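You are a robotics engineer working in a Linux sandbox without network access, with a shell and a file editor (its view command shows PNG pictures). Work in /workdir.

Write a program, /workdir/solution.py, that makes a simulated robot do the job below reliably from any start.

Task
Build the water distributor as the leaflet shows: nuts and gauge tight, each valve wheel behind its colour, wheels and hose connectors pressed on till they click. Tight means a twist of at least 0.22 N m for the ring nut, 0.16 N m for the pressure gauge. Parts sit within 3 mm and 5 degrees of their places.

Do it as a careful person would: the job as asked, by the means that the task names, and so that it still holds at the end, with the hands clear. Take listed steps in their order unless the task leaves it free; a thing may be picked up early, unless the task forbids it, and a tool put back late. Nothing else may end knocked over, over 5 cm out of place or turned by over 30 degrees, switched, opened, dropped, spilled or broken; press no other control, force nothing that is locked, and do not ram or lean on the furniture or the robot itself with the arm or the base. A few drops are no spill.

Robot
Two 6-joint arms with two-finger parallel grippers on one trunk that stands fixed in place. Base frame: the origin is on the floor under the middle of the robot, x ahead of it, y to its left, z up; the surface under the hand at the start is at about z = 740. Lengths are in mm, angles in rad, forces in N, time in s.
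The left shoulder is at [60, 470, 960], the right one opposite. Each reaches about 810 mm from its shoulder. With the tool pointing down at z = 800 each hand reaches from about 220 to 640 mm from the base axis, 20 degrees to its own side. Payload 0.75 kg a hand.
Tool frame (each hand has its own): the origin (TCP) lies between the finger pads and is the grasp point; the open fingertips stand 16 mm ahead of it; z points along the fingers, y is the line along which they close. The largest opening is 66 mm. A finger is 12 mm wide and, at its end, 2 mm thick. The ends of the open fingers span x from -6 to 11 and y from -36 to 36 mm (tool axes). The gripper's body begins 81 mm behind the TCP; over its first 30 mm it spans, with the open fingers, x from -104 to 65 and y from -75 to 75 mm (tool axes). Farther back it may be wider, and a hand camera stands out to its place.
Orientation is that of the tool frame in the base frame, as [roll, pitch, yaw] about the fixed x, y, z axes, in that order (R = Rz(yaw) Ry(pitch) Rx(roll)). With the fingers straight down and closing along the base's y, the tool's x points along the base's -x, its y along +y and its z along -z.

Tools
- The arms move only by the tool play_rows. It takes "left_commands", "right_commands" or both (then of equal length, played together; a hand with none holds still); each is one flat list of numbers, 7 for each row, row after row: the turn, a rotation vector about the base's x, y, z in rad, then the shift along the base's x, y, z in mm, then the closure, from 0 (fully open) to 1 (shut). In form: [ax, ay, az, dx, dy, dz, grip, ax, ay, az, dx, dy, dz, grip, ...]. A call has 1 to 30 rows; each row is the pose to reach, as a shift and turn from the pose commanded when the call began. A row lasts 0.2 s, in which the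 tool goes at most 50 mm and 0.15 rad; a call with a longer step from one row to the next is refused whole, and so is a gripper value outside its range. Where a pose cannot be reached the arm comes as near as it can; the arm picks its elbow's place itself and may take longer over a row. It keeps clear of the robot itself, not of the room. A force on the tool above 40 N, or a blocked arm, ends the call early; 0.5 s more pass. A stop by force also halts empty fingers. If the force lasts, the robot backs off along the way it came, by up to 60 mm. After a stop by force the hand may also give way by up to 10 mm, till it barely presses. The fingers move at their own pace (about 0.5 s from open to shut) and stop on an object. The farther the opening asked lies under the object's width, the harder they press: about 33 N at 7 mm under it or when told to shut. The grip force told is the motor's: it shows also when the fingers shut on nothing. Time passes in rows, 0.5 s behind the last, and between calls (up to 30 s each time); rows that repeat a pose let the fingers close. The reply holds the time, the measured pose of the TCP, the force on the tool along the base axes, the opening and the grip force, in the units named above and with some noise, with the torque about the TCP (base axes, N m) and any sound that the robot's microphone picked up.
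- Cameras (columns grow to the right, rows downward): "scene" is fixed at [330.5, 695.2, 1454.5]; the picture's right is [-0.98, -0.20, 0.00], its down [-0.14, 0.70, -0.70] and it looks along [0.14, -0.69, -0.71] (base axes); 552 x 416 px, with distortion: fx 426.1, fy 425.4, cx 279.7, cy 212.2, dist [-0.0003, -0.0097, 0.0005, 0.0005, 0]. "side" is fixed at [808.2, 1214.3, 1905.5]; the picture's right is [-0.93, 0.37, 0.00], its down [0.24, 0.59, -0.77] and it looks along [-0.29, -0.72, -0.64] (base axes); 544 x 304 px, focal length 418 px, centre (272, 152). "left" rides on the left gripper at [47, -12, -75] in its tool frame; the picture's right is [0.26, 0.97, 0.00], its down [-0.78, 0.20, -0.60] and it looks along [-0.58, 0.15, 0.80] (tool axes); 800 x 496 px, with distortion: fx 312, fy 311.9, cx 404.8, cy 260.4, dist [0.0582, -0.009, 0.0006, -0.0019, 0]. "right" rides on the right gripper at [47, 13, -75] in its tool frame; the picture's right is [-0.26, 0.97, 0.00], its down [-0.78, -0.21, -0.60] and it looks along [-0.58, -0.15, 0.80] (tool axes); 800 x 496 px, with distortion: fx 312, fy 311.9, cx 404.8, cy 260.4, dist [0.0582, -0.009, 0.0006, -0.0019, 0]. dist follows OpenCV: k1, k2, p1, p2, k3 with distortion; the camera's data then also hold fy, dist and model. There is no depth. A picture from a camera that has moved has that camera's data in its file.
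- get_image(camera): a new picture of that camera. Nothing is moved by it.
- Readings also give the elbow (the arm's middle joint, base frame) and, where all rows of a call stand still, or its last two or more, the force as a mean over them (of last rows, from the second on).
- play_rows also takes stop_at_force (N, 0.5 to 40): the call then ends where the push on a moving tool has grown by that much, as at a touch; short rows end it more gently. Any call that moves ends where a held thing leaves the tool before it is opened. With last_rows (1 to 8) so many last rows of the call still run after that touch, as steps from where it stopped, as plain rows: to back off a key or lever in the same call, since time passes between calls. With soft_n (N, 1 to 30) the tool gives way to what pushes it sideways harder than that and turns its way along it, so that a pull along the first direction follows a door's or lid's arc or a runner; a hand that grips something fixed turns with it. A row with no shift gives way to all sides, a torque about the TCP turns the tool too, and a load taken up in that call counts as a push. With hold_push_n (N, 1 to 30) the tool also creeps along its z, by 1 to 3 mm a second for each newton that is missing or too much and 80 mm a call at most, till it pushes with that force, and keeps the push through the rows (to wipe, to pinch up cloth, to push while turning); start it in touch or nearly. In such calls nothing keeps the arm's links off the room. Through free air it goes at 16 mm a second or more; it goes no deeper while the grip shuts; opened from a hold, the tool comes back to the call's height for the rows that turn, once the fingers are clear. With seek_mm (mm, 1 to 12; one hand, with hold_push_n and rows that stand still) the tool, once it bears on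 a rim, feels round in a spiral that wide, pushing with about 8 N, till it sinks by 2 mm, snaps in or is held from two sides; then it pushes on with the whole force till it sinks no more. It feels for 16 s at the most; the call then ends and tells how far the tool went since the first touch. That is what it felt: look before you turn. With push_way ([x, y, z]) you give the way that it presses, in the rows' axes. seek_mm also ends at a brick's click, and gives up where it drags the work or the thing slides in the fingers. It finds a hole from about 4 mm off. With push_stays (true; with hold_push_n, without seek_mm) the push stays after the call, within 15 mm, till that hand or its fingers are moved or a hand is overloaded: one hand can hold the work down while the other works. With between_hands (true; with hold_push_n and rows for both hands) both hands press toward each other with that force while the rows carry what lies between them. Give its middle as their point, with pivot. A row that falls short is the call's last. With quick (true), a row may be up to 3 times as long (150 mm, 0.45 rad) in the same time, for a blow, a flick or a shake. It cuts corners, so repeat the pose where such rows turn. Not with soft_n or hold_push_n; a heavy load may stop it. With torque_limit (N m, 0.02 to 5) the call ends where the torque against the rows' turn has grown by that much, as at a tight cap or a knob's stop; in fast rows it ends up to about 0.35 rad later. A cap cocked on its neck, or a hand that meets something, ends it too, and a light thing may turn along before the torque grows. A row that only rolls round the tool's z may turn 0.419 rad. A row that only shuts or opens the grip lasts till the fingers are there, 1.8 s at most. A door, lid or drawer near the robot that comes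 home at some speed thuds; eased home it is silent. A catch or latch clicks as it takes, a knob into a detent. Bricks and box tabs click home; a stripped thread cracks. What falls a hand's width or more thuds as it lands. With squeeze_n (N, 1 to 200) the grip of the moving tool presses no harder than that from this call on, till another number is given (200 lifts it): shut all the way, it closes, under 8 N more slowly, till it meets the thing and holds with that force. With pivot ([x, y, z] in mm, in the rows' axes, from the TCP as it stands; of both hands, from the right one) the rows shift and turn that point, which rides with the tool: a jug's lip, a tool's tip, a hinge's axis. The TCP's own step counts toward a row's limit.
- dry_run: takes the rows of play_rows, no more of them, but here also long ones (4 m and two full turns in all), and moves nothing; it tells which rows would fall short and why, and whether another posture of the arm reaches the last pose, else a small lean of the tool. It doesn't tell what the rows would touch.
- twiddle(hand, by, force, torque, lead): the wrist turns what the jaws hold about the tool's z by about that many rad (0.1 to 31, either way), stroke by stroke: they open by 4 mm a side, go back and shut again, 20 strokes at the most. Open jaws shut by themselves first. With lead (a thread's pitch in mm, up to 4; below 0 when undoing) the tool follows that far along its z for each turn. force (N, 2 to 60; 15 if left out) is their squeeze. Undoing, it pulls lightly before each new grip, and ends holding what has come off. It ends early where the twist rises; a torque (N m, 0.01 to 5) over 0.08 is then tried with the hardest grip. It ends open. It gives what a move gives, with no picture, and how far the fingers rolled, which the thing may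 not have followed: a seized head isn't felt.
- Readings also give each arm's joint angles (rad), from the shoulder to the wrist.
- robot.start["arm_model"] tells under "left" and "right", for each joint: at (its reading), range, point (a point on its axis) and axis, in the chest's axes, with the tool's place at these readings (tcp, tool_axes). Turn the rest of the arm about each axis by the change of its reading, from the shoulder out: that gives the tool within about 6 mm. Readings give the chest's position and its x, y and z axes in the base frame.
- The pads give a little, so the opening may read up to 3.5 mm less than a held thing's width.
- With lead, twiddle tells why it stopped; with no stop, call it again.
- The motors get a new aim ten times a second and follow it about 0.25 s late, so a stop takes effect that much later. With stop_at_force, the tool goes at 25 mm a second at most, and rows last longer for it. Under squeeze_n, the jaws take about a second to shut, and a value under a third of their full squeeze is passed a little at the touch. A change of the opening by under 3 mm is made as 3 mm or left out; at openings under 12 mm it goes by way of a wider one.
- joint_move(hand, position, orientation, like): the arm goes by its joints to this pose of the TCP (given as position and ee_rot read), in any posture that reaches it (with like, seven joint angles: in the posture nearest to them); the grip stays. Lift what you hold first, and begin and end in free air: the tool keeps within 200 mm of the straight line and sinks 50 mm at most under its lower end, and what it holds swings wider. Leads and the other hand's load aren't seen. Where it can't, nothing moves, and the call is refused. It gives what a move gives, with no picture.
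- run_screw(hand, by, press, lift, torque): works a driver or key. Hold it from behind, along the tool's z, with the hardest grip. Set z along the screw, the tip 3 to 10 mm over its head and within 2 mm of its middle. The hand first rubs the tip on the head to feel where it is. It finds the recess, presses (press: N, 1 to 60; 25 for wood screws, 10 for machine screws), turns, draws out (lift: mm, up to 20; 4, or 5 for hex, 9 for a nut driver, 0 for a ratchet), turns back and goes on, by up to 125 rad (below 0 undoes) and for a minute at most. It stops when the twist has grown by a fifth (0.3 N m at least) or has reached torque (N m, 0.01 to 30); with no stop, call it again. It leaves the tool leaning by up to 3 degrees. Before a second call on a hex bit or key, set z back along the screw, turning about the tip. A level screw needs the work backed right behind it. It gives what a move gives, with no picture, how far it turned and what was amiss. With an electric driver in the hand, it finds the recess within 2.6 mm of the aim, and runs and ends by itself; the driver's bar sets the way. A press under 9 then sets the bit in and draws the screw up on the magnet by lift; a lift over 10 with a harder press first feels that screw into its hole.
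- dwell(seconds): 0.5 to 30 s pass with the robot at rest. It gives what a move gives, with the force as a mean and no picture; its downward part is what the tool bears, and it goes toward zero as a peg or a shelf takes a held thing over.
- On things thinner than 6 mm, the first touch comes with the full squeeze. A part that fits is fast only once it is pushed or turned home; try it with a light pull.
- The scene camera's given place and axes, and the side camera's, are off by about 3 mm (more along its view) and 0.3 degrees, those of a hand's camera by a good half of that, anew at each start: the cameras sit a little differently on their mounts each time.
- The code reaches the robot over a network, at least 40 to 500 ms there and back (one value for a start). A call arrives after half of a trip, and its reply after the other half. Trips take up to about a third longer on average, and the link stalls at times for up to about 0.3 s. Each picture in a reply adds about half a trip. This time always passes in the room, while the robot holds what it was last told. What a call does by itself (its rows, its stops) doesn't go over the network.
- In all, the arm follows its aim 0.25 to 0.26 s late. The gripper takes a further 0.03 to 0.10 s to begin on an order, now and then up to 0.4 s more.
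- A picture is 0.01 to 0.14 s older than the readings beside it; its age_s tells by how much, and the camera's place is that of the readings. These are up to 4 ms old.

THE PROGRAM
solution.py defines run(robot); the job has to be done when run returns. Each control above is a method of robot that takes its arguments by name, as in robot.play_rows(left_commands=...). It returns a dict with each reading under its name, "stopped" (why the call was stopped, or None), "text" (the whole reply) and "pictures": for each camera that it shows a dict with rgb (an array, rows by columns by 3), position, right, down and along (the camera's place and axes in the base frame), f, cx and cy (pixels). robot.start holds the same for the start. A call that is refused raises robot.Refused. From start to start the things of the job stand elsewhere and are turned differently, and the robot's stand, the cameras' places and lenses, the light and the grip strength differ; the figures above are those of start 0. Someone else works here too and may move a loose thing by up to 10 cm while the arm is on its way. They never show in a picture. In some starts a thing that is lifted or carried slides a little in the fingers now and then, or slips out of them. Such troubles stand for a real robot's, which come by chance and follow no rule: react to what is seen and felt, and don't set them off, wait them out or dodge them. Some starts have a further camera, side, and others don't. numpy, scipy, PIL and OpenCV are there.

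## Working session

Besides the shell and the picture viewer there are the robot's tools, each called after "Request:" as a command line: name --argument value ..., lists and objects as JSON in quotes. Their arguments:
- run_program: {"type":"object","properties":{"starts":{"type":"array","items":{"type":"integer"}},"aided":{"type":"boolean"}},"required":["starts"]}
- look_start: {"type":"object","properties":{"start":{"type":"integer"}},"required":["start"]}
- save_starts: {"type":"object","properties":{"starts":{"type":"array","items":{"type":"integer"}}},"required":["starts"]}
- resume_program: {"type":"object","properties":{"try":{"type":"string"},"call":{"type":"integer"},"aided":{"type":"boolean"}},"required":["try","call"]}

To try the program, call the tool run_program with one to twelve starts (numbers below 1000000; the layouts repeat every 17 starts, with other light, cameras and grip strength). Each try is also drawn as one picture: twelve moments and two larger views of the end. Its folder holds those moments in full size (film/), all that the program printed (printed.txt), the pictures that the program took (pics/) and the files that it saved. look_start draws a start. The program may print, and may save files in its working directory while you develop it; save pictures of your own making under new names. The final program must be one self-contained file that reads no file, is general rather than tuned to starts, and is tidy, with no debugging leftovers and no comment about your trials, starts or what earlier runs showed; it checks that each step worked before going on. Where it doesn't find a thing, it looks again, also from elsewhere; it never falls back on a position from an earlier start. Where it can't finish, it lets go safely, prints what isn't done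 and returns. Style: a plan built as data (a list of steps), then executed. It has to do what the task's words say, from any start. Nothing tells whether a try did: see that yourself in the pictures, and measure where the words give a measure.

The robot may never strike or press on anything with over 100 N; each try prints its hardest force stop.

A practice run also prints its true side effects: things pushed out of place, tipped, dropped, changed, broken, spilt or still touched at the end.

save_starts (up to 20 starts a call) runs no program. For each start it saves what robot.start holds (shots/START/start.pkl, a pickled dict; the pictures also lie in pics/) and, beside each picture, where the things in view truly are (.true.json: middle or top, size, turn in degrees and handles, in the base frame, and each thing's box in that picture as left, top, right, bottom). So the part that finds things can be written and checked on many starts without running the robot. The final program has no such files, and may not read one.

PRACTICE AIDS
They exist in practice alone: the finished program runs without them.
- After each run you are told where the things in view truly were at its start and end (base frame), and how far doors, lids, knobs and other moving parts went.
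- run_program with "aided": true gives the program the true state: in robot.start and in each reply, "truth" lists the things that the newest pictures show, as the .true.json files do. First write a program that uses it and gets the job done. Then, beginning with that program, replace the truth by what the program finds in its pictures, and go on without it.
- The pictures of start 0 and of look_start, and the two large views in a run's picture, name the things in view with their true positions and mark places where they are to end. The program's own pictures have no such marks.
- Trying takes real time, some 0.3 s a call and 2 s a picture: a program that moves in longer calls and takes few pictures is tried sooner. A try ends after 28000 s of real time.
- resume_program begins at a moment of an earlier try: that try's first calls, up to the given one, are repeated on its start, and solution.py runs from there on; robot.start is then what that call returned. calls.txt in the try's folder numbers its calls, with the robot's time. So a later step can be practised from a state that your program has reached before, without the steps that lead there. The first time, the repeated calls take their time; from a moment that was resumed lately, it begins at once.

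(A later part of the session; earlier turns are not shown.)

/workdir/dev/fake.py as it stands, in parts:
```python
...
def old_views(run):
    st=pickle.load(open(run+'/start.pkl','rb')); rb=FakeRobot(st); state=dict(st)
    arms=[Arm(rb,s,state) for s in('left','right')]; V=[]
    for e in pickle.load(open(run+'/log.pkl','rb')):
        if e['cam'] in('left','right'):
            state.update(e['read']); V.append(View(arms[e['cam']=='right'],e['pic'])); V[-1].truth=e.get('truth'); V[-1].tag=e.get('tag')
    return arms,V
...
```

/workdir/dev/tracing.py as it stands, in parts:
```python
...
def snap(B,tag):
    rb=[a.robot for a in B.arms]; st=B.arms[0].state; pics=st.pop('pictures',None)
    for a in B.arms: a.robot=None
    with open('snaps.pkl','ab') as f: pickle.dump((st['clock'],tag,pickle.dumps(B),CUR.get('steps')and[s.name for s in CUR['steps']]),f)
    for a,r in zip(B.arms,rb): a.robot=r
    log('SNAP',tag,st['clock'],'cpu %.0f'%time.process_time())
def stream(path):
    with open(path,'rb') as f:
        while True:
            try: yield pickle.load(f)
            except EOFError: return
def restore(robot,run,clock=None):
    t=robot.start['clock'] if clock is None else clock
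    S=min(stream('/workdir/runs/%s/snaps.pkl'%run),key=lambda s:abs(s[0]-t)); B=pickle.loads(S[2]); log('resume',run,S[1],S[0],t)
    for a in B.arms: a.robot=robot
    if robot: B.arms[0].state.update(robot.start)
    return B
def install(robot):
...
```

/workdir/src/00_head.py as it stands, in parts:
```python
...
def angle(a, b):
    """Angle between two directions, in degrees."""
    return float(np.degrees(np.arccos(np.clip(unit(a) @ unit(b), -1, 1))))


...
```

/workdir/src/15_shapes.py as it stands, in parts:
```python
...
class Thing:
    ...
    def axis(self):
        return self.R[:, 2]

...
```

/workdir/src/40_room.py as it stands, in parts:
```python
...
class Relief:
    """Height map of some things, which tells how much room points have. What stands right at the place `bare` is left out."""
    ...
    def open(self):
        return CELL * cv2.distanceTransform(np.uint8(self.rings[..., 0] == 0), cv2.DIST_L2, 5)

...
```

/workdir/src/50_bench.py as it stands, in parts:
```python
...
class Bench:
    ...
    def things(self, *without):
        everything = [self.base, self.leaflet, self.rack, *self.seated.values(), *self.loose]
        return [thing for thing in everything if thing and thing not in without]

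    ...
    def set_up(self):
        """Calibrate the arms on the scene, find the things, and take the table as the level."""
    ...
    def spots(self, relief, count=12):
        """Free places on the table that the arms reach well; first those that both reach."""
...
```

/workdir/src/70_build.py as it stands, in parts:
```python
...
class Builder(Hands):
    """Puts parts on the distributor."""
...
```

Request:
run_program --starts '[1,6,9,10,11,12,13,14,15,16]' --aided true

```text
start 1: the program ran to its end; ended at 143 s after 64 calls; force stops 0; side effects: none; picture: runs/031_start1/film.png
truly, at the start (base frame, mm): water distributor middle [553.0, -1.0, 767.0], turned -91.0 degrees; valve insert middle [389.0, 292.0, 761.0], turned -126.0 degrees; valve insert middle [648.0, 304.0, 761.0], turned -132.0 degrees; valve insert middle [309.0, 113.0, 761.0], turned -175.0 degrees; valve insert middle [318.0, -149.0, 761.0], turned 5.0 degrees; ring nut middle [376.0, -32.0, 747.0], turned 12.0 degrees; ring nut middle [442.0, -8.0, 747.0], turned -70.0 degrees; ring nut middle [433.0, -88.0, 747.0], turned -90.0 degrees; ring nut middle [432.0, -156.0, 747.0], turned -78.0 degrees; pressure gauge middle [404.0, 354.0, 755.0], turned -95.0 degrees; red valve wheel middle [588.0, 270.0, 749.0], turned -61.0 degrees; blue valve wheel middle [447.0, 242.0, 749.0], turned -102.0 degrees; yellow valve wheel middle [525.0, 236.0, 749.0], turned 123.0 degrees; white valve wheel middle [507.0, 321.0, 749.0], turned -68.0 degrees; hose connector middle [590.0, -250.0, 762.0], turned -72.0 degrees; hose connector middle [393.0, -299.0, 762.0], turned -76.0 degrees
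truly, at the end (base frame, mm): water distributor middle [553.0, -1.0, 767.0], turned -91.0 degrees; valve insert middle [389.0, 292.0, 761.0], turned -126.0 degrees; valve insert middle [648.0, 304.0, 761.0], turned -132.0 degrees; valve insert middle [309.0, 113.0, 761.0], turned -175.0 degrees; valve insert middle [318.0, -149.0, 761.0], turned 5.0 degrees; ring nut middle [376.0, -32.0, 747.0], turned 12.0 degrees; ring nut middle [442.0, -8.0, 747.0], turned -70.0 degrees; ring nut middle [433.0, -88.0, 747.0], turned -90.0 degrees; ring nut middle [432.0, -156.0, 747.0], turned -78.0 degrees; pressure gauge middle [404.0, 354.0, 755.0], turned -95.0 degrees; red valve wheel middle [588.0, 270.0, 749.0], turned -61.0 degrees; blue valve wheel middle [447.0, 242.0, 749.0], turned -102.0 degrees; yellow valve wheel middle [525.0, 236.0, 749.0], turned 123.0 degrees; white valve wheel middle [507.0, 321.0, 749.0], turned -68.0 degrees; hose connector middle [590.0, -250.0, 762.0], turned -72.0 degrees; hose connector middle [393.0, -299.0, 762.0], turned -76.0 degrees

start 6: the program ran to its end; ended at 121 s after 64 calls; force stops 0; side effects: none; picture: runs/031_start6/film.png
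truly, at the start (base frame, mm): water distributor middle [531.0, 4.0, 767.0], turned -88.0 degrees; valve insert middle [615.0, 270.0, 761.0], turned -62.0 degrees; valve insert middle [486.0, 393.0, 761.0], turned -96.0 degrees; valve insert middle [640.0, -37.0, 761.0], turned 0.0 degrees; valve insert middle [311.0, 209.0, 761.0], turned 150.0 degrees; ring nut middle [354.0, -11.0, 747.0], turned -63.0 degrees; ring nut middle [428.0, -60.0, 747.0], turned -93.0 degrees; ring nut middle [414.0, -123.0, 747.0], turned -64.0 degrees; ring nut middle [354.0, -210.0, 747.0], turned -66.0 degrees; pressure gauge middle [362.0, 286.0, 755.0], turned -111.0 degrees; red valve wheel middle [668.0, 232.0, 749.0], turned 104.0 degrees; blue valve wheel middle [472.0, 225.0, 749.0], turned -120.0 degrees; yellow valve wheel middle [537.0, 244.0, 749.0], turned -110.0 degrees; white valve wheel middle [576.0, 332.0, 749.0], turned -81.0 degrees; hose connector middle [464.0, -231.0, 762.0], turned -118.0 degrees; hose connector middle [348.0, -315.0, 762.0], turned -70.0 degrees
truly, at the end (base frame, mm): water distributor middle [531.0, 4.0, 767.0], turned -88.0 degrees; valve insert middle [615.0, 270.0, 761.0], turned -62.0 degrees; valve insert middle [486.0, 393.0, 761.0], turned -96.0 degrees; valve insert middle [640.0, -37.0, 761.0], turned 0.0 degrees; valve insert middle [311.0, 209.0, 761.0], turned 150.0 degrees; ring nut middle [354.0, -11.0, 747.0], turned -63.0 degrees; ring nut middle [428.0, -60.0, 747.0], turned -93.0 degrees; ring nut middle [414.0, -123.0, 747.0], turned -64.0 degrees; ring nut middle [354.0, -210.0, 747.0], turned -66.0 degrees; pressure gauge middle [362.0, 286.0, 755.0], turned -111.0 degrees; red valve wheel middle [668.0,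 232.0, 749.0], turned 104.0 degrees; blue valve wheel middle [472.0, 225.0, 749.0], turned -120.0 degrees; yellow valve wheel middle [537.0, 244.0, 749.0], turned -110.0 degrees; white valve wheel middle [576.0, 332.0, 749.0], turned -81.0 degrees; hose connector middle [464.0, -231.0, 762.0], turned -118.0 degrees; hose connector middle [348.0, -315.0, 762.0], turned -70.0 degrees

start 9: the program ran to its end; ended at 121 s after 64 calls; force stops 0; side effects: none; picture: runs/031_start9/film.png
truly, at the start (base frame, mm): water distributor middle [495.0, 91.0, 767.0], turned -92.0 degrees; valve insert middle [310.0, 81.0, 761.0], turned 4.0 degrees; valve insert middle [605.0, 361.0, 761.0], turned -81.0 degrees; valve insert middle [606.0, 116.0, 761.0], turned 64.0 degrees; valve insert middle [306.0, 168.0, 761.0], turned 70.0 degrees; ring nut middle [368.0, 64.0, 747.0], turned -110.0 degrees; ring nut middle [374.0, 7.0, 747.0], turned -90.0 degrees; ring nut middle [348.0, -56.0, 747.0], turned -123.0 degrees; ring nut middle [408.0, -170.0, 747.0], turned -103.0 degrees; pressure gauge middle [333.0, 371.0, 755.0], turned -67.0 degrees; red valve wheel middle [613.0, 448.0, 749.0], turned -61.0 degrees; blue valve wheel middle [447.0, 353.0, 749.0], turned -84.0 degrees; yellow valve wheel middle [605.0, 301.0, 749.0], turned -89.0 degrees; white valve wheel middle [422.0, 422.0, 749.0], turned -122.0 degrees; hose connector middle [480.0, -146.0, 762.0], turned -99.0 degrees; hose connector middle [351.0, -216.0, 762.0], turned -89.0 degrees
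truly, at the end (base frame, mm): water distributor middle [495.0, 91.0, 767.0], turned -92.0 degrees; valve insert middle [310.0, 81.0, 761.0], turned 4.0 degrees; valve insert middle [605.0, 361.0, 761.0], turned -81.0 degrees; valve insert middle [606.0, 116.0, 761.0], turned 64.0 degrees; valve insert middle [306.0, 168.0, 761.0], turned 70.0 degrees; ring nut middle [368.0, 64.0, 747.0], turned -110.0 degrees; ring nut middle [374.0, 7.0, 747.0], turned -90.0 degrees; ring nut middle [348.0, -56.0, 747.0], turned -123.0 degrees; ring nut middle [408.0, -170.0, 747.0], turned -103.0 degrees; pressure gauge middle [333.0, 371.0, 755.0], turned -67.0 degrees; red valve wheel middle [613.0, 448.0, 749.0], turned -61.0 degrees; blue valve wheel middle [447.0, 353.0, 749.0], turned -84.0 degrees; yellow valve wheel middle [605.0, 301.0, 749.0], turned -89.0 degrees; white valve wheel middle [422.0, 422.0, 749.0], turned -122.0 degrees; hose connector middle [480.0, -146.0, 762.0], turned -99.0 degrees; hose connector middle [351.0, -216.0, 762.0], turned -89.0 degrees

start 10: the program ran to its end; ended at 125 s after 64 calls; force stops 0; side effects: none; picture: runs/031_start10/film.png
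truly, at the start (base frame, mm): water distributor middle [507.0, 3.0, 767.0], turned -90.0 degrees; valve insert middle [671.0, 313.0, 761.0], turned -124.0 degrees; valve insert middle [416.0, 188.0, 761.0], turned 148.0 degrees; valve insert middle [632.0, 84.0, 761.0], turned 57.0 degrees; valve insert middle [307.0, -26.0, 761.0], turned -173.0 degrees; ring nut middle [398.0, -10.0, 747.0], turned -82.0 degrees; ring nut middle [382.0, -105.0, 747.0], turned -95.0 degrees; ring nut middle [368.0, -161.0, 747.0], turned -90.0 degrees; ring nut middle [402.0, -222.0, 747.0], turned 126.0 degrees; pressure gauge middle [331.0, 278.0, 755.0], turned -109.0 degrees; red valve wheel middle [548.0, 327.0, 749.0], turned -98.0 degrees; blue valve wheel middle [436.0, 244.0, 749.0], turned -100.0 degrees; yellow valve wheel middle [496.0, 226.0, 749.0], turned -73.0 degrees; white valve wheel middle [438.0, 308.0, 749.0], turned -109.0 degrees; hose connector middle [483.0, -262.0, 756.0], turned 2.0 degrees; hose connector middle [352.0, -297.0, 762.0], turned -118.0 degrees
truly, at the end (base frame, mm): water distributor middle [507.0, 3.0, 767.0], turned -90.0 degrees; valve insert middle [671.0, 313.0, 761.0], turned -124.0 degrees; valve insert middle [416.0, 188.0, 761.0], turned 148.0 degrees; valve insert middle [632.0, 84.0, 761.0], turned 57.0 degrees; valve insert middle [307.0, -26.0, 761.0], turned -173.0 degrees; ring nut middle [398.0, -10.0, 747.0], turned -82.0 degrees; ring nut middle [382.0, -105.0, 747.0], turned -95.0 degrees; ring nut middle [368.0, -161.0, 747.0], turned -90.0 degrees; ring nut middle [402.0, -222.0, 747.0], turned 126.0 degrees; pressure gauge middle [331.0, 278.0, 755.0], turned -109.0 degrees; red valve wheel middle [548.0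, 327.0, 749.0], turned -98.0 degrees; blue valve wheel middle [436.0, 244.0, 749.0], turned -100.0 degrees; yellow valve wheel middle [496.0, 226.0, 749.0], turned -73.0 degrees; white valve wheel middle [438.0, 308.0, 749.0], turned -109.0 degrees; hose connector middle [483.0, -262.0, 756.0], turned 2.0 degrees; hose connector middle [352.0, -297.0, 762.0], turned -118.0 degrees

start 11: the program ran to its end; ended at 134 s after 64 calls; force stops 0; side effects: none; picture: runs/031_start11/film.png
truly, at the start (base frame, mm): water distributor middle [516.0, 25.0, 767.0], turned -87.0 degrees; valve insert middle [263.0, -124.0, 761.0], turned -1.0 degrees; valve insert middle [317.0, 258.0, 761.0], turned 135.0 degrees; valve insert middle [406.0, 91.0, 761.0], turned -95.0 degrees; valve insert middle [268.0, 84.0, 761.0], turned -176.0 degrees; ring nut middle [374.0, -8.0, 747.0], turned -98.0 degrees; ring nut middle [283.0, -3.0, 747.0], turned 58.0 degrees; ring nut middle [309.0, -70.0, 747.0], turned -120.0 degrees; ring nut middle [304.0, -187.0, 747.0], turned -77.0 degrees; pressure gauge middle [317.0, 344.0, 755.0], turned -102.0 degrees; red valve wheel middle [529.0, 349.0, 749.0], turned -92.0 degrees; blue valve wheel middle [395.0, 261.0, 749.0], turned -94.0 degrees; yellow valve wheel middle [389.0, 185.0, 749.0], turned -111.0 degrees; white valve wheel middle [411.0, 325.0, 749.0], turned -59.0 degrees; hose connector middle [395.0, -144.0, 762.0], turned -84.0 degrees; hose connector middle [366.0, -294.0, 756.0], turned 126.0 degrees
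truly, at the end (base frame, mm): water distributor middle [516.0, 25.0, 767.0], turned -87.0 degrees; valve insert middle [263.0, -124.0, 761.0], turned -1.0 degrees; valve insert middle [317.0, 258.0, 761.0], turned 135.0 degrees; valve insert middle [406.0, 91.0, 761.0], turned -95.0 degrees; valve insert middle [268.0, 84.0, 761.0], turned -176.0 degrees; ring nut middle [374.0, -8.0, 747.0], turned -98.0 degrees; ring nut middle [283.0, -3.0, 747.0], turned 58.0 degrees; ring nut middle [309.0, -70.0, 747.0], turned -120.0 degrees; ring nut middle [304.0, -187.0, 747.0], turned -77.0 degrees; pressure gauge middle [317.0, 344.0, 755.0], turned -102.0 degrees; red valve wheel middle [529.0, 349.0, 749.0], turned -92.0 degrees; blue valve wheel middle [395.0, 261.0, 749.0], turned -94.0 degrees; yellow valve wheel middle [389.0, 185.0, 749.0], turned -111.0 degrees; white valve wheel middle [411.0, 325.0, 749.0], turned -59.0 degrees; hose connector middle [395.0, -144.0, 762.0], turned -84.0 degrees; hose connector middle [366.0, -294.0, 756.0], turned 126.0 degrees

start 12: the program ran to its end; ended at 116 s after 64 calls; force stops 0; side effects: none; picture: runs/031_start12/film.png
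truly, at the start (base frame, mm): water distributor middle [479.0, -78.0, 767.0], turned -91.0 degrees; valve insert middle [305.0, 139.0, 761.0], turned 57.0 degrees; valve insert middle [631.0, -110.0, 761.0], turned -131.0 degrees; valve insert middle [643.0, 38.0, 761.0], turned 16.0 degrees; valve insert middle [313.0, -92.0, 761.0], turned 131.0 degrees; ring nut middle [376.0, -104.0, 747.0], turned -101.0 degrees; ring nut middle [351.0, -188.0, 747.0], turned -85.0 degrees; ring nut middle [341.0, -259.0, 747.0], turned -82.0 degrees; ring nut middle [465.0, -408.0, 747.0], turned -96.0 degrees; pressure gauge middle [394.0, 213.0, 755.0], turned -129.0 degrees; red valve wheel middle [641.0, 141.0, 749.0], turned -89.0 degrees; blue valve wheel middle [465.0, 141.0, 749.0], turned -129.0 degrees; yellow valve wheel middle [585.0, 163.0, 749.0], turned -107.0 degrees; white valve wheel middle [550.0, 239.0, 749.0], turned 56.0 degrees; hose connector middle [573.0, -296.0, 762.0], turned -95.0 degrees; hose connector middle [430.0, -300.0, 762.0], turned -95.0 degrees
truly, at the end (base frame, mm): water distributor middle [479.0, -78.0, 767.0], turned -91.0 degrees; valve insert middle [305.0, 139.0, 761.0], turned 57.0 degrees; valve insert middle [631.0, -110.0, 761.0], turned -131.0 degrees; valve insert middle [643.0, 38.0, 761.0], turned 16.0 degrees; valve insert middle [313.0, -92.0, 761.0], turned 131.0 degrees; ring nut middle [376.0, -104.0, 747.0], turned -101.0 degrees; ring nut middle [351.0, -188.0, 747.0], turned -85.0 degrees; ring nut middle [341.0, -259.0, 747.0], turned -82.0 degrees; ring nut middle [465.0, -408.0, 747.0], turned -96.0 degrees; pressure gauge middle [394.0, 213.0, 755.0], turned -129.0 degrees; red valve wheel middle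 [641.0, 141.0, 749.0], turned -89.0 degrees; blue valve wheel middle [465.0, 141.0, 749.0], turned -129.0 degrees; yellow valve wheel middle [585.0, 163.0, 749.0], turned -107.0 degrees; white valve wheel middle [550.0, 239.0, 749.0], turned 56.0 degrees; hose connector middle [573.0, -296.0, 762.0], turned -95.0 degrees; hose connector middle [430.0, -300.0, 762.0], turned -95.0 degrees

start 13: the program ran to its end; ended at 125 s after 64 calls; force stops 0; side effects: none; picture: runs/031_start13/film.png
truly, at the start (base frame, mm): water distributor middle [495.0, 61.0, 767.0], turned -82.0 degrees; valve insert middle [267.0, 269.0, 761.0], turned -81.0 degrees; valve insert middle [344.0, 313.0, 761.0], turned -125.0 degrees; valve insert middle [478.0, 437.0, 761.0], turned -104.0 degrees; valve insert middle [379.0, 239.0, 761.0], turned -4.0 degrees; ring nut middle [336.0, 15.0, 747.0], turned 15.0 degrees; ring nut middle [340.0, -52.0, 747.0], turned -88.0 degrees; ring nut middle [357.0, -117.0, 747.0], turned -117.0 degrees; ring nut middle [345.0, -202.0, 747.0], turned -96.0 degrees; pressure gauge middle [345.0, 403.0, 755.0], turned -109.0 degrees; red valve wheel middle [580.0, 346.0, 749.0], turned -100.0 degrees; blue valve wheel middle [410.0, 290.0, 749.0], turned -105.0 degrees; yellow valve wheel middle [498.0, 314.0, 749.0], turned -80.0 degrees; white valve wheel middle [449.0, 379.0, 749.0], turned -101.0 degrees; hose connector middle [433.0, -209.0, 762.0], turned -107.0 degrees; hose connector middle [446.0, -304.0, 762.0], turned -87.0 degrees
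truly, at the end (base frame, mm): water distributor middle [495.0, 61.0, 767.0], turned -82.0 degrees; valve insert middle [267.0, 269.0, 761.0], turned -81.0 degrees; valve insert middle [344.0, 313.0, 761.0], turned -125.0 degrees; valve insert middle [478.0, 437.0, 761.0], turned -104.0 degrees; valve insert middle [379.0, 239.0, 761.0], turned -4.0 degrees; ring nut middle [336.0, 15.0, 747.0], turned 15.0 degrees; ring nut middle [340.0, -52.0, 747.0], turned -88.0 degrees; ring nut middle [357.0, -117.0, 747.0], turned -117.0 degrees; ring nut middle [345.0, -202.0, 747.0], turned -96.0 degrees; pressure gauge middle [345.0, 403.0, 755.0], turned -109.0 degrees; red valve wheel middle [580.0, 346.0, 749.0], turned -100.0 degrees; blue valve wheel middle [410.0, 290.0, 749.0], turned -105.0 degrees; yellow valve wheel middle [498.0, 314.0, 749.0], turned -80.0 degrees; white valve wheel middle [449.0, 379.0, 749.0], turned -101.0 degrees; hose connector middle [433.0, -209.0, 762.0], turned -107.0 degrees; hose connector middle [446.0, -304.0, 762.0], turned -87.0 degrees

start 14: the program ran to its end; ended at 128 s after 64 calls; force stops 0; side effects: none; picture: runs/031_start14/film.png
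truly, at the start (base frame, mm): water distributor middle [445.0, -40.0, 767.0], turned -93.0 degrees; valve insert middle [287.0, 305.0, 761.0], turned -157.0 degrees; valve insert middle [588.0, 139.0, 761.0], turned 153.0 degrees; valve insert middle [277.0, 63.0, 761.0], turned 13.0 degrees; valve insert middle [267.0, 0.0, 761.0], turned 44.0 degrees; ring nut middle [284.0, -77.0, 747.0], turned 29.0 degrees; ring nut middle [334.0, -155.0, 747.0], turned -77.0 degrees; ring nut middle [328.0, -224.0, 747.0], turned -90.0 degrees; ring nut middle [329.0, -279.0, 747.0], turned -99.0 degrees; pressure gauge middle [317.0, 227.0, 755.0], turned 155.0 degrees; red valve wheel middle [552.0, 198.0, 749.0], turned -77.0 degrees; blue valve wheel middle [422.0, 203.0, 749.0], turned -104.0 degrees; yellow valve wheel middle [593.0, 77.0, 749.0], turned -85.0 degrees; white valve wheel middle [478.0, 291.0, 749.0], turned -125.0 degrees; hose connector middle [394.0, -260.0, 762.0], turned -84.0 degrees; hose connector middle [362.0, -375.0, 756.0], turned -101.0 degrees
truly, at the end (base frame, mm): water distributor middle [445.0, -40.0, 767.0], turned -93.0 degrees; valve insert middle [287.0, 305.0, 761.0], turned -157.0 degrees; valve insert middle [588.0, 139.0, 761.0], turned 153.0 degrees; valve insert middle [277.0, 63.0, 761.0], turned 13.0 degrees; valve insert middle [267.0, 0.0, 761.0], turned 44.0 degrees; ring nut middle [284.0, -77.0, 747.0], turned 29.0 degrees; ring nut middle [334.0, -155.0, 747.0], turned -77.0 degrees; ring nut middle [328.0, -224.0, 747.0], turned -90.0 degrees; ring nut middle [329.0, -279.0, 747.0], turned -99.0 degrees; pressure gauge middle [317.0, 227.0, 755.0], turned 155.0 degrees; red valve wheel middle [552.0, 198.0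, 749.0], turned -77.0 degrees; blue valve wheel middle [422.0, 203.0, 749.0], turned -104.0 degrees; yellow valve wheel middle [593.0, 77.0, 749.0], turned -85.0 degrees; white valve wheel middle [478.0, 291.0, 749.0], turned -125.0 degrees; hose connector middle [394.0, -260.0, 762.0], turned -84.0 degrees; hose connector middle [362.0, -375.0, 756.0], turned -101.0 degrees

start 15: the program ran to its end; ended at 129 s after 64 calls; force stops 0; side effects: none; picture: runs/031_start15/film.png
truly, at the start (base frame, mm): water distributor middle [558.0, -13.0, 767.0], turned -92.0 degrees; valve insert middle [341.0, 141.0, 761.0], turned 176.0 degrees; valve insert middle [332.0, 72.0, 761.0], turned 52.0 degrees; valve insert middle [463.0, -2.0, 750.0], turned 64.0 degrees; valve insert middle [301.0, -103.0, 761.0], turned 72.0 degrees; ring nut middle [337.0, -31.0, 747.0], turned -93.0 degrees; ring nut middle [439.0, -40.0, 747.0], turned 108.0 degrees; ring nut middle [426.0, -109.0, 747.0], turned -93.0 degrees; ring nut middle [324.0, -217.0, 747.0], turned -77.0 degrees; pressure gauge middle [344.0, 263.0, 755.0], turned -84.0 degrees; red valve wheel middle [642.0, 350.0, 749.0], turned -92.0 degrees; blue valve wheel middle [439.0, 245.0, 749.0], turned 33.0 degrees; yellow valve wheel middle [561.0, 267.0, 749.0], turned -79.0 degrees; white valve wheel middle [415.0, 331.0, 749.0], turned -57.0 degrees; hose connector middle [475.0, -246.0, 756.0], turned -126.0 degrees; hose connector middle [475.0, -333.0, 762.0], turned -76.0 degrees
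truly, at the end (base frame, mm): water distributor middle [558.0, -13.0, 767.0], turned -92.0 degrees; valve insert middle [341.0, 141.0, 761.0], turned 176.0 degrees; valve insert middle [332.0, 72.0, 761.0], turned 52.0 degrees; valve insert middle [463.0, -2.0, 750.0], turned 64.0 degrees; valve insert middle [301.0, -103.0, 761.0], turned 72.0 degrees; ring nut middle [337.0, -31.0, 747.0], turned -93.0 degrees; ring nut middle [439.0, -40.0, 747.0], turned 108.0 degrees; ring nut middle [426.0, -109.0, 747.0], turned -93.0 degrees; ring nut middle [324.0, -217.0, 747.0], turned -77.0 degrees; pressure gauge middle [344.0, 263.0, 755.0], turned -84.0 degrees; red valve wheel middle [642.0, 350.0, 749.0], turned -92.0 degrees; blue valve wheel middle [439.0, 245.0, 749.0], turned 33.0 degrees; yellow valve wheel middle [561.0, 267.0, 749.0], turned -79.0 degrees; white valve wheel middle [415.0, 331.0, 749.0], turned -57.0 degrees; hose connector middle [475.0, -246.0, 756.0], turned -126.0 degrees; hose connector middle [475.0, -333.0, 762.0], turned -76.0 degrees

start 16: the program ran to its end; ended at 125 s after 64 calls; force stops 0; side effects: none; picture: runs/031_start16/film.png
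truly, at the start (base frame, mm): water distributor middle [544.0, -26.0, 767.0], turned -94.0 degrees; valve insert middle [313.0, 111.0, 761.0], turned -7.0 degrees; valve insert middle [404.0, 273.0, 761.0], turned 84.0 degrees; valve insert middle [435.0, -76.0, 761.0], turned -61.0 degrees; valve insert middle [319.0, -110.0, 761.0], turned -119.0 degrees; ring nut middle [378.0, -22.0, 747.0], turned -71.0 degrees; ring nut middle [370.0, -82.0, 747.0], turned -91.0 degrees; ring nut middle [375.0, -137.0, 747.0], turned -86.0 degrees; ring nut middle [373.0, -218.0, 747.0], turned -60.0 degrees; pressure gauge middle [320.0, 267.0, 755.0], turned -92.0 degrees; red valve wheel middle [473.0, 199.0, 749.0], turned 11.0 degrees; blue valve wheel middle [532.0, 195.0, 749.0], turned -61.0 degrees; yellow valve wheel middle [538.0, 282.0, 749.0], turned -74.0 degrees; white valve wheel middle [457.0, 270.0, 749.0], turned -108.0 degrees; hose connector middle [436.0, -145.0, 762.0], turned -90.0 degrees; hose connector middle [466.0, -249.0, 762.0], turned -113.0 degrees
truly, at the end (base frame, mm): water distributor middle [544.0, -26.0, 767.0], turned -94.0 degrees; valve insert middle [313.0, 111.0, 761.0], turned -7.0 degrees; valve insert middle [404.0, 273.0, 761.0], turned 84.0 degrees; valve insert middle [435.0, -76.0, 761.0], turned -61.0 degrees; valve insert middle [319.0, -110.0, 761.0], turned -119.0 degrees; ring nut middle [378.0, -22.0, 747.0], turned -71.0 degrees; ring nut middle [370.0, -82.0, 747.0], turned -91.0 degrees; ring nut middle [375.0, -137.0, 747.0], turned -86.0 degrees; ring nut middle [373.0, -218.0, 747.0], turned -60.0 degrees; pressure gauge middle [320.0, 267.0, 755.0], turned -92.0 degrees; red valve wheel middle [473.0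, 199.0, 749.0], turned 11.0 degrees; blue valve wheel middle [532.0, 195.0, 749.0], turned -61.0 degrees; yellow valve wheel middle [538.0, 282.0, 749.0], turned -74.0 degrees; white valve wheel middle [457.0, 270.0, 749.0], turned -108.0 degrees; hose connector middle [436.0, -145.0, 762.0], turned -90.0 degrees; hose connector middle [466.0, -249.0, 762.0], turned -113.0 degrees
```

```bash
cd /workdir
cat > dev/mksetup.py <<'E'
import sys; sys.path.insert(0,'/workdir/dev')
import tracing
from tracing import *
from fake import old_views,FakeRobot
from collections import Counter
for s in range(17):
    run=glob.glob(f'/workdir/runs/031_start{s}')
    if run: B=pickle.loads(list(stream(run[0]+'/snaps.pkl'))[0][2])
    else:
        run=(glob.glob(f'/workdir/runs/030_start{s}')or glob.glob(f'/workdir/runs/029_start{s}'))[0]
        arms,V=old_views(run); B=Builder(arms[0].robot); B.arms=arms; B.survey=lambda:V; B.set_up(); del B.survey
        for a in arms: a.robot=None; a.state.pop('pictures',None)
    pickle.dump(B,open(f'/workdir/tmp/setup_{s}.pkl','wb'))
    c=Counter(p.kind for p in B.loose); up=[p.lowest-740 for p in B.loose if p.axis[2]>.9]
    print(s,len(B.loose),{k:c[k] for k in STOCK if c[k]!=STOCK[k]},'rack' if B.rack else None,'tilts',[(p.kind[:3],round(angle(p.axis,Z))) for p in B.loose if p.axis[2]<.9],'mine %.2f'%min(p.notes['edges'] for p in B.loose),'z %.1f %.1f'%(min(up),max(up)),'stand %.2f'%angle(B.arms[0].stand[1][:,2],Z),B.base.notes['tags'][0],'spots',len(B.spots(Relief(B.things()))))
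E
python3 dev/mksetup.py; grep SNAP runs/031_start*/out.txt | cut -c6-
```

```text
0 17 {} rack tilts [('ins', 105), ('con', 93), ('con', 93)] mine 0.82 z -0.2 0.3 stand 0.11 red spots 12
1 17 {} rack tilts [('con', 93)] mine 0.87 z -0.2 0.1 stand 0.35 red spots 12
2 17 {} rack tilts [('con', 93), ('con', 94)] mine 0.85 z -0.1 0.1 stand 0.27 red spots 12
3 17 {} rack tilts [('con', 93)] mine 0.80 z -0.2 0.2 stand 0.22 red spots 12
4 17 {} rack tilts [('con', 94)] mine 0.80 z -0.1 0.3 stand 0.34 red spots 12
5 17 {} rack tilts [] mine 0.80 z -0.2 0.3 stand 0.02 red spots 12
6 17 {} rack tilts [] mine 0.80 z -0.1 0.2 stand 0.48 red spots 12
7 17 {} rack tilts [('con', 93)] mine 0.85 z -0.2 0.2 stand 0.35 red spots 12
8 17 {} rack tilts [('con', 93), ('con', 94)] mine 0.73 z -0.1 0.1 stand 0.07 red spots 12
9 17 {} rack tilts [('con', 93)] mine 0.88 z -0.1 0.1 stand 0.17 red spots 12
10 17 {} rack tilts [('con', 93)] mine 0.85 z -0.1 0.4 stand 0.15 red spots 12
11 17 {} rack tilts [('con', 93), ('con', 94)] mine 0.84 z -0.2 0.2 stand 0.31 red spots 12
12 17 {} rack tilts [('con', 93)] mine 0.83 z -0.1 0.2 stand 0.37 red spots 12
13 17 {} rack tilts [('con', 93), ('con', 93)] mine 0.84 z -0.3 0.1 stand 0.40 red spots 12
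14 15 {'insert': 2} rack tilts [('con', 93)] mine 0.89 z -0.1 0.3 stand 0.13 red spots 11
15 17 {} rack tilts [('ins', 105), ('con', 94)] mine 0.88 z -0.1 0.1 stand 0.10 red spots 12
16 18 {'gauge': 2} rack tilts [('con', 94), ('gau', 50)] mine 0.86 z -0.1 0.2 stand 0.22 red spots 12
031_start1/out.txt:SNAP set up 142.4 cpu 22
031_start10/out.txt:SNAP set up 124.6 cpu 20
031_start11/out.txt:SNAP set up 133.0 cpu 18
031_start12/out.txt:SNAP set up 115.9 cpu 22
031_start13/out.txt:SNAP set up 124.5 cpu 21
031_start14/out.txt:SNAP set up 127.5 cpu 23
031_start15/out.txt:SNAP set up 128.1 cpu 21
031_start16/out.txt:SNAP set up 124.5 cpu 21
031_start6/out.txt:SNAP set up 121.0 cpu 19
031_start9/out.txt:SNAP set up 121.2 cpu 20
```

```bash
cd /workdir && wc -l src/*.py dev/*.py && ls runs | tail -20
```

```text
    67 src/00_head.py
   201 src/10_arm.py
   197 src/15_shapes.py
   213 src/20_view.py
    52 src/30_fit.py
   184 src/35_find.py
    92 src/40_room.py
   107 src/45_route.py
   161 src/50_bench.py
   176 src/60_hands.py
   196 src/70_build.py
    12 src/80_plan.py
    44 dev/base.py
    18 dev/calall.py
    23 dev/colours.py
    18 dev/colplot.py
    13 dev/conf.py
    60 dev/design.py
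    34 dev/dims.py
    38 dev/edge0.py
    26 dev/fake.py
    23 dev/feas.py
    47 dev/fitfinger.py
    35 dev/fitkin.py
    31 dev/kin.py
    30 dev/layouts.py
   101 dev/lib.py
    25 dev/load.py
    15 dev/mksetup.py
    15 dev/plot.py
    13 dev/pts.py
    36 dev/refine.py
    83 dev/sfm.py
     1 dev/sv.py
     9 dev/t1.py
    16 dev/t2.py
    80 dev/tracing.py
  2492 total
028_start5
029_start4
030_start0
030_start1
030_start2
030_start3
030_start5
030_start6
030_start7
030_start8
031_start1
031_start10
031_start11
031_start12
031_start13
031_start14
031_start15
031_start16
031_start6
031_start9
```

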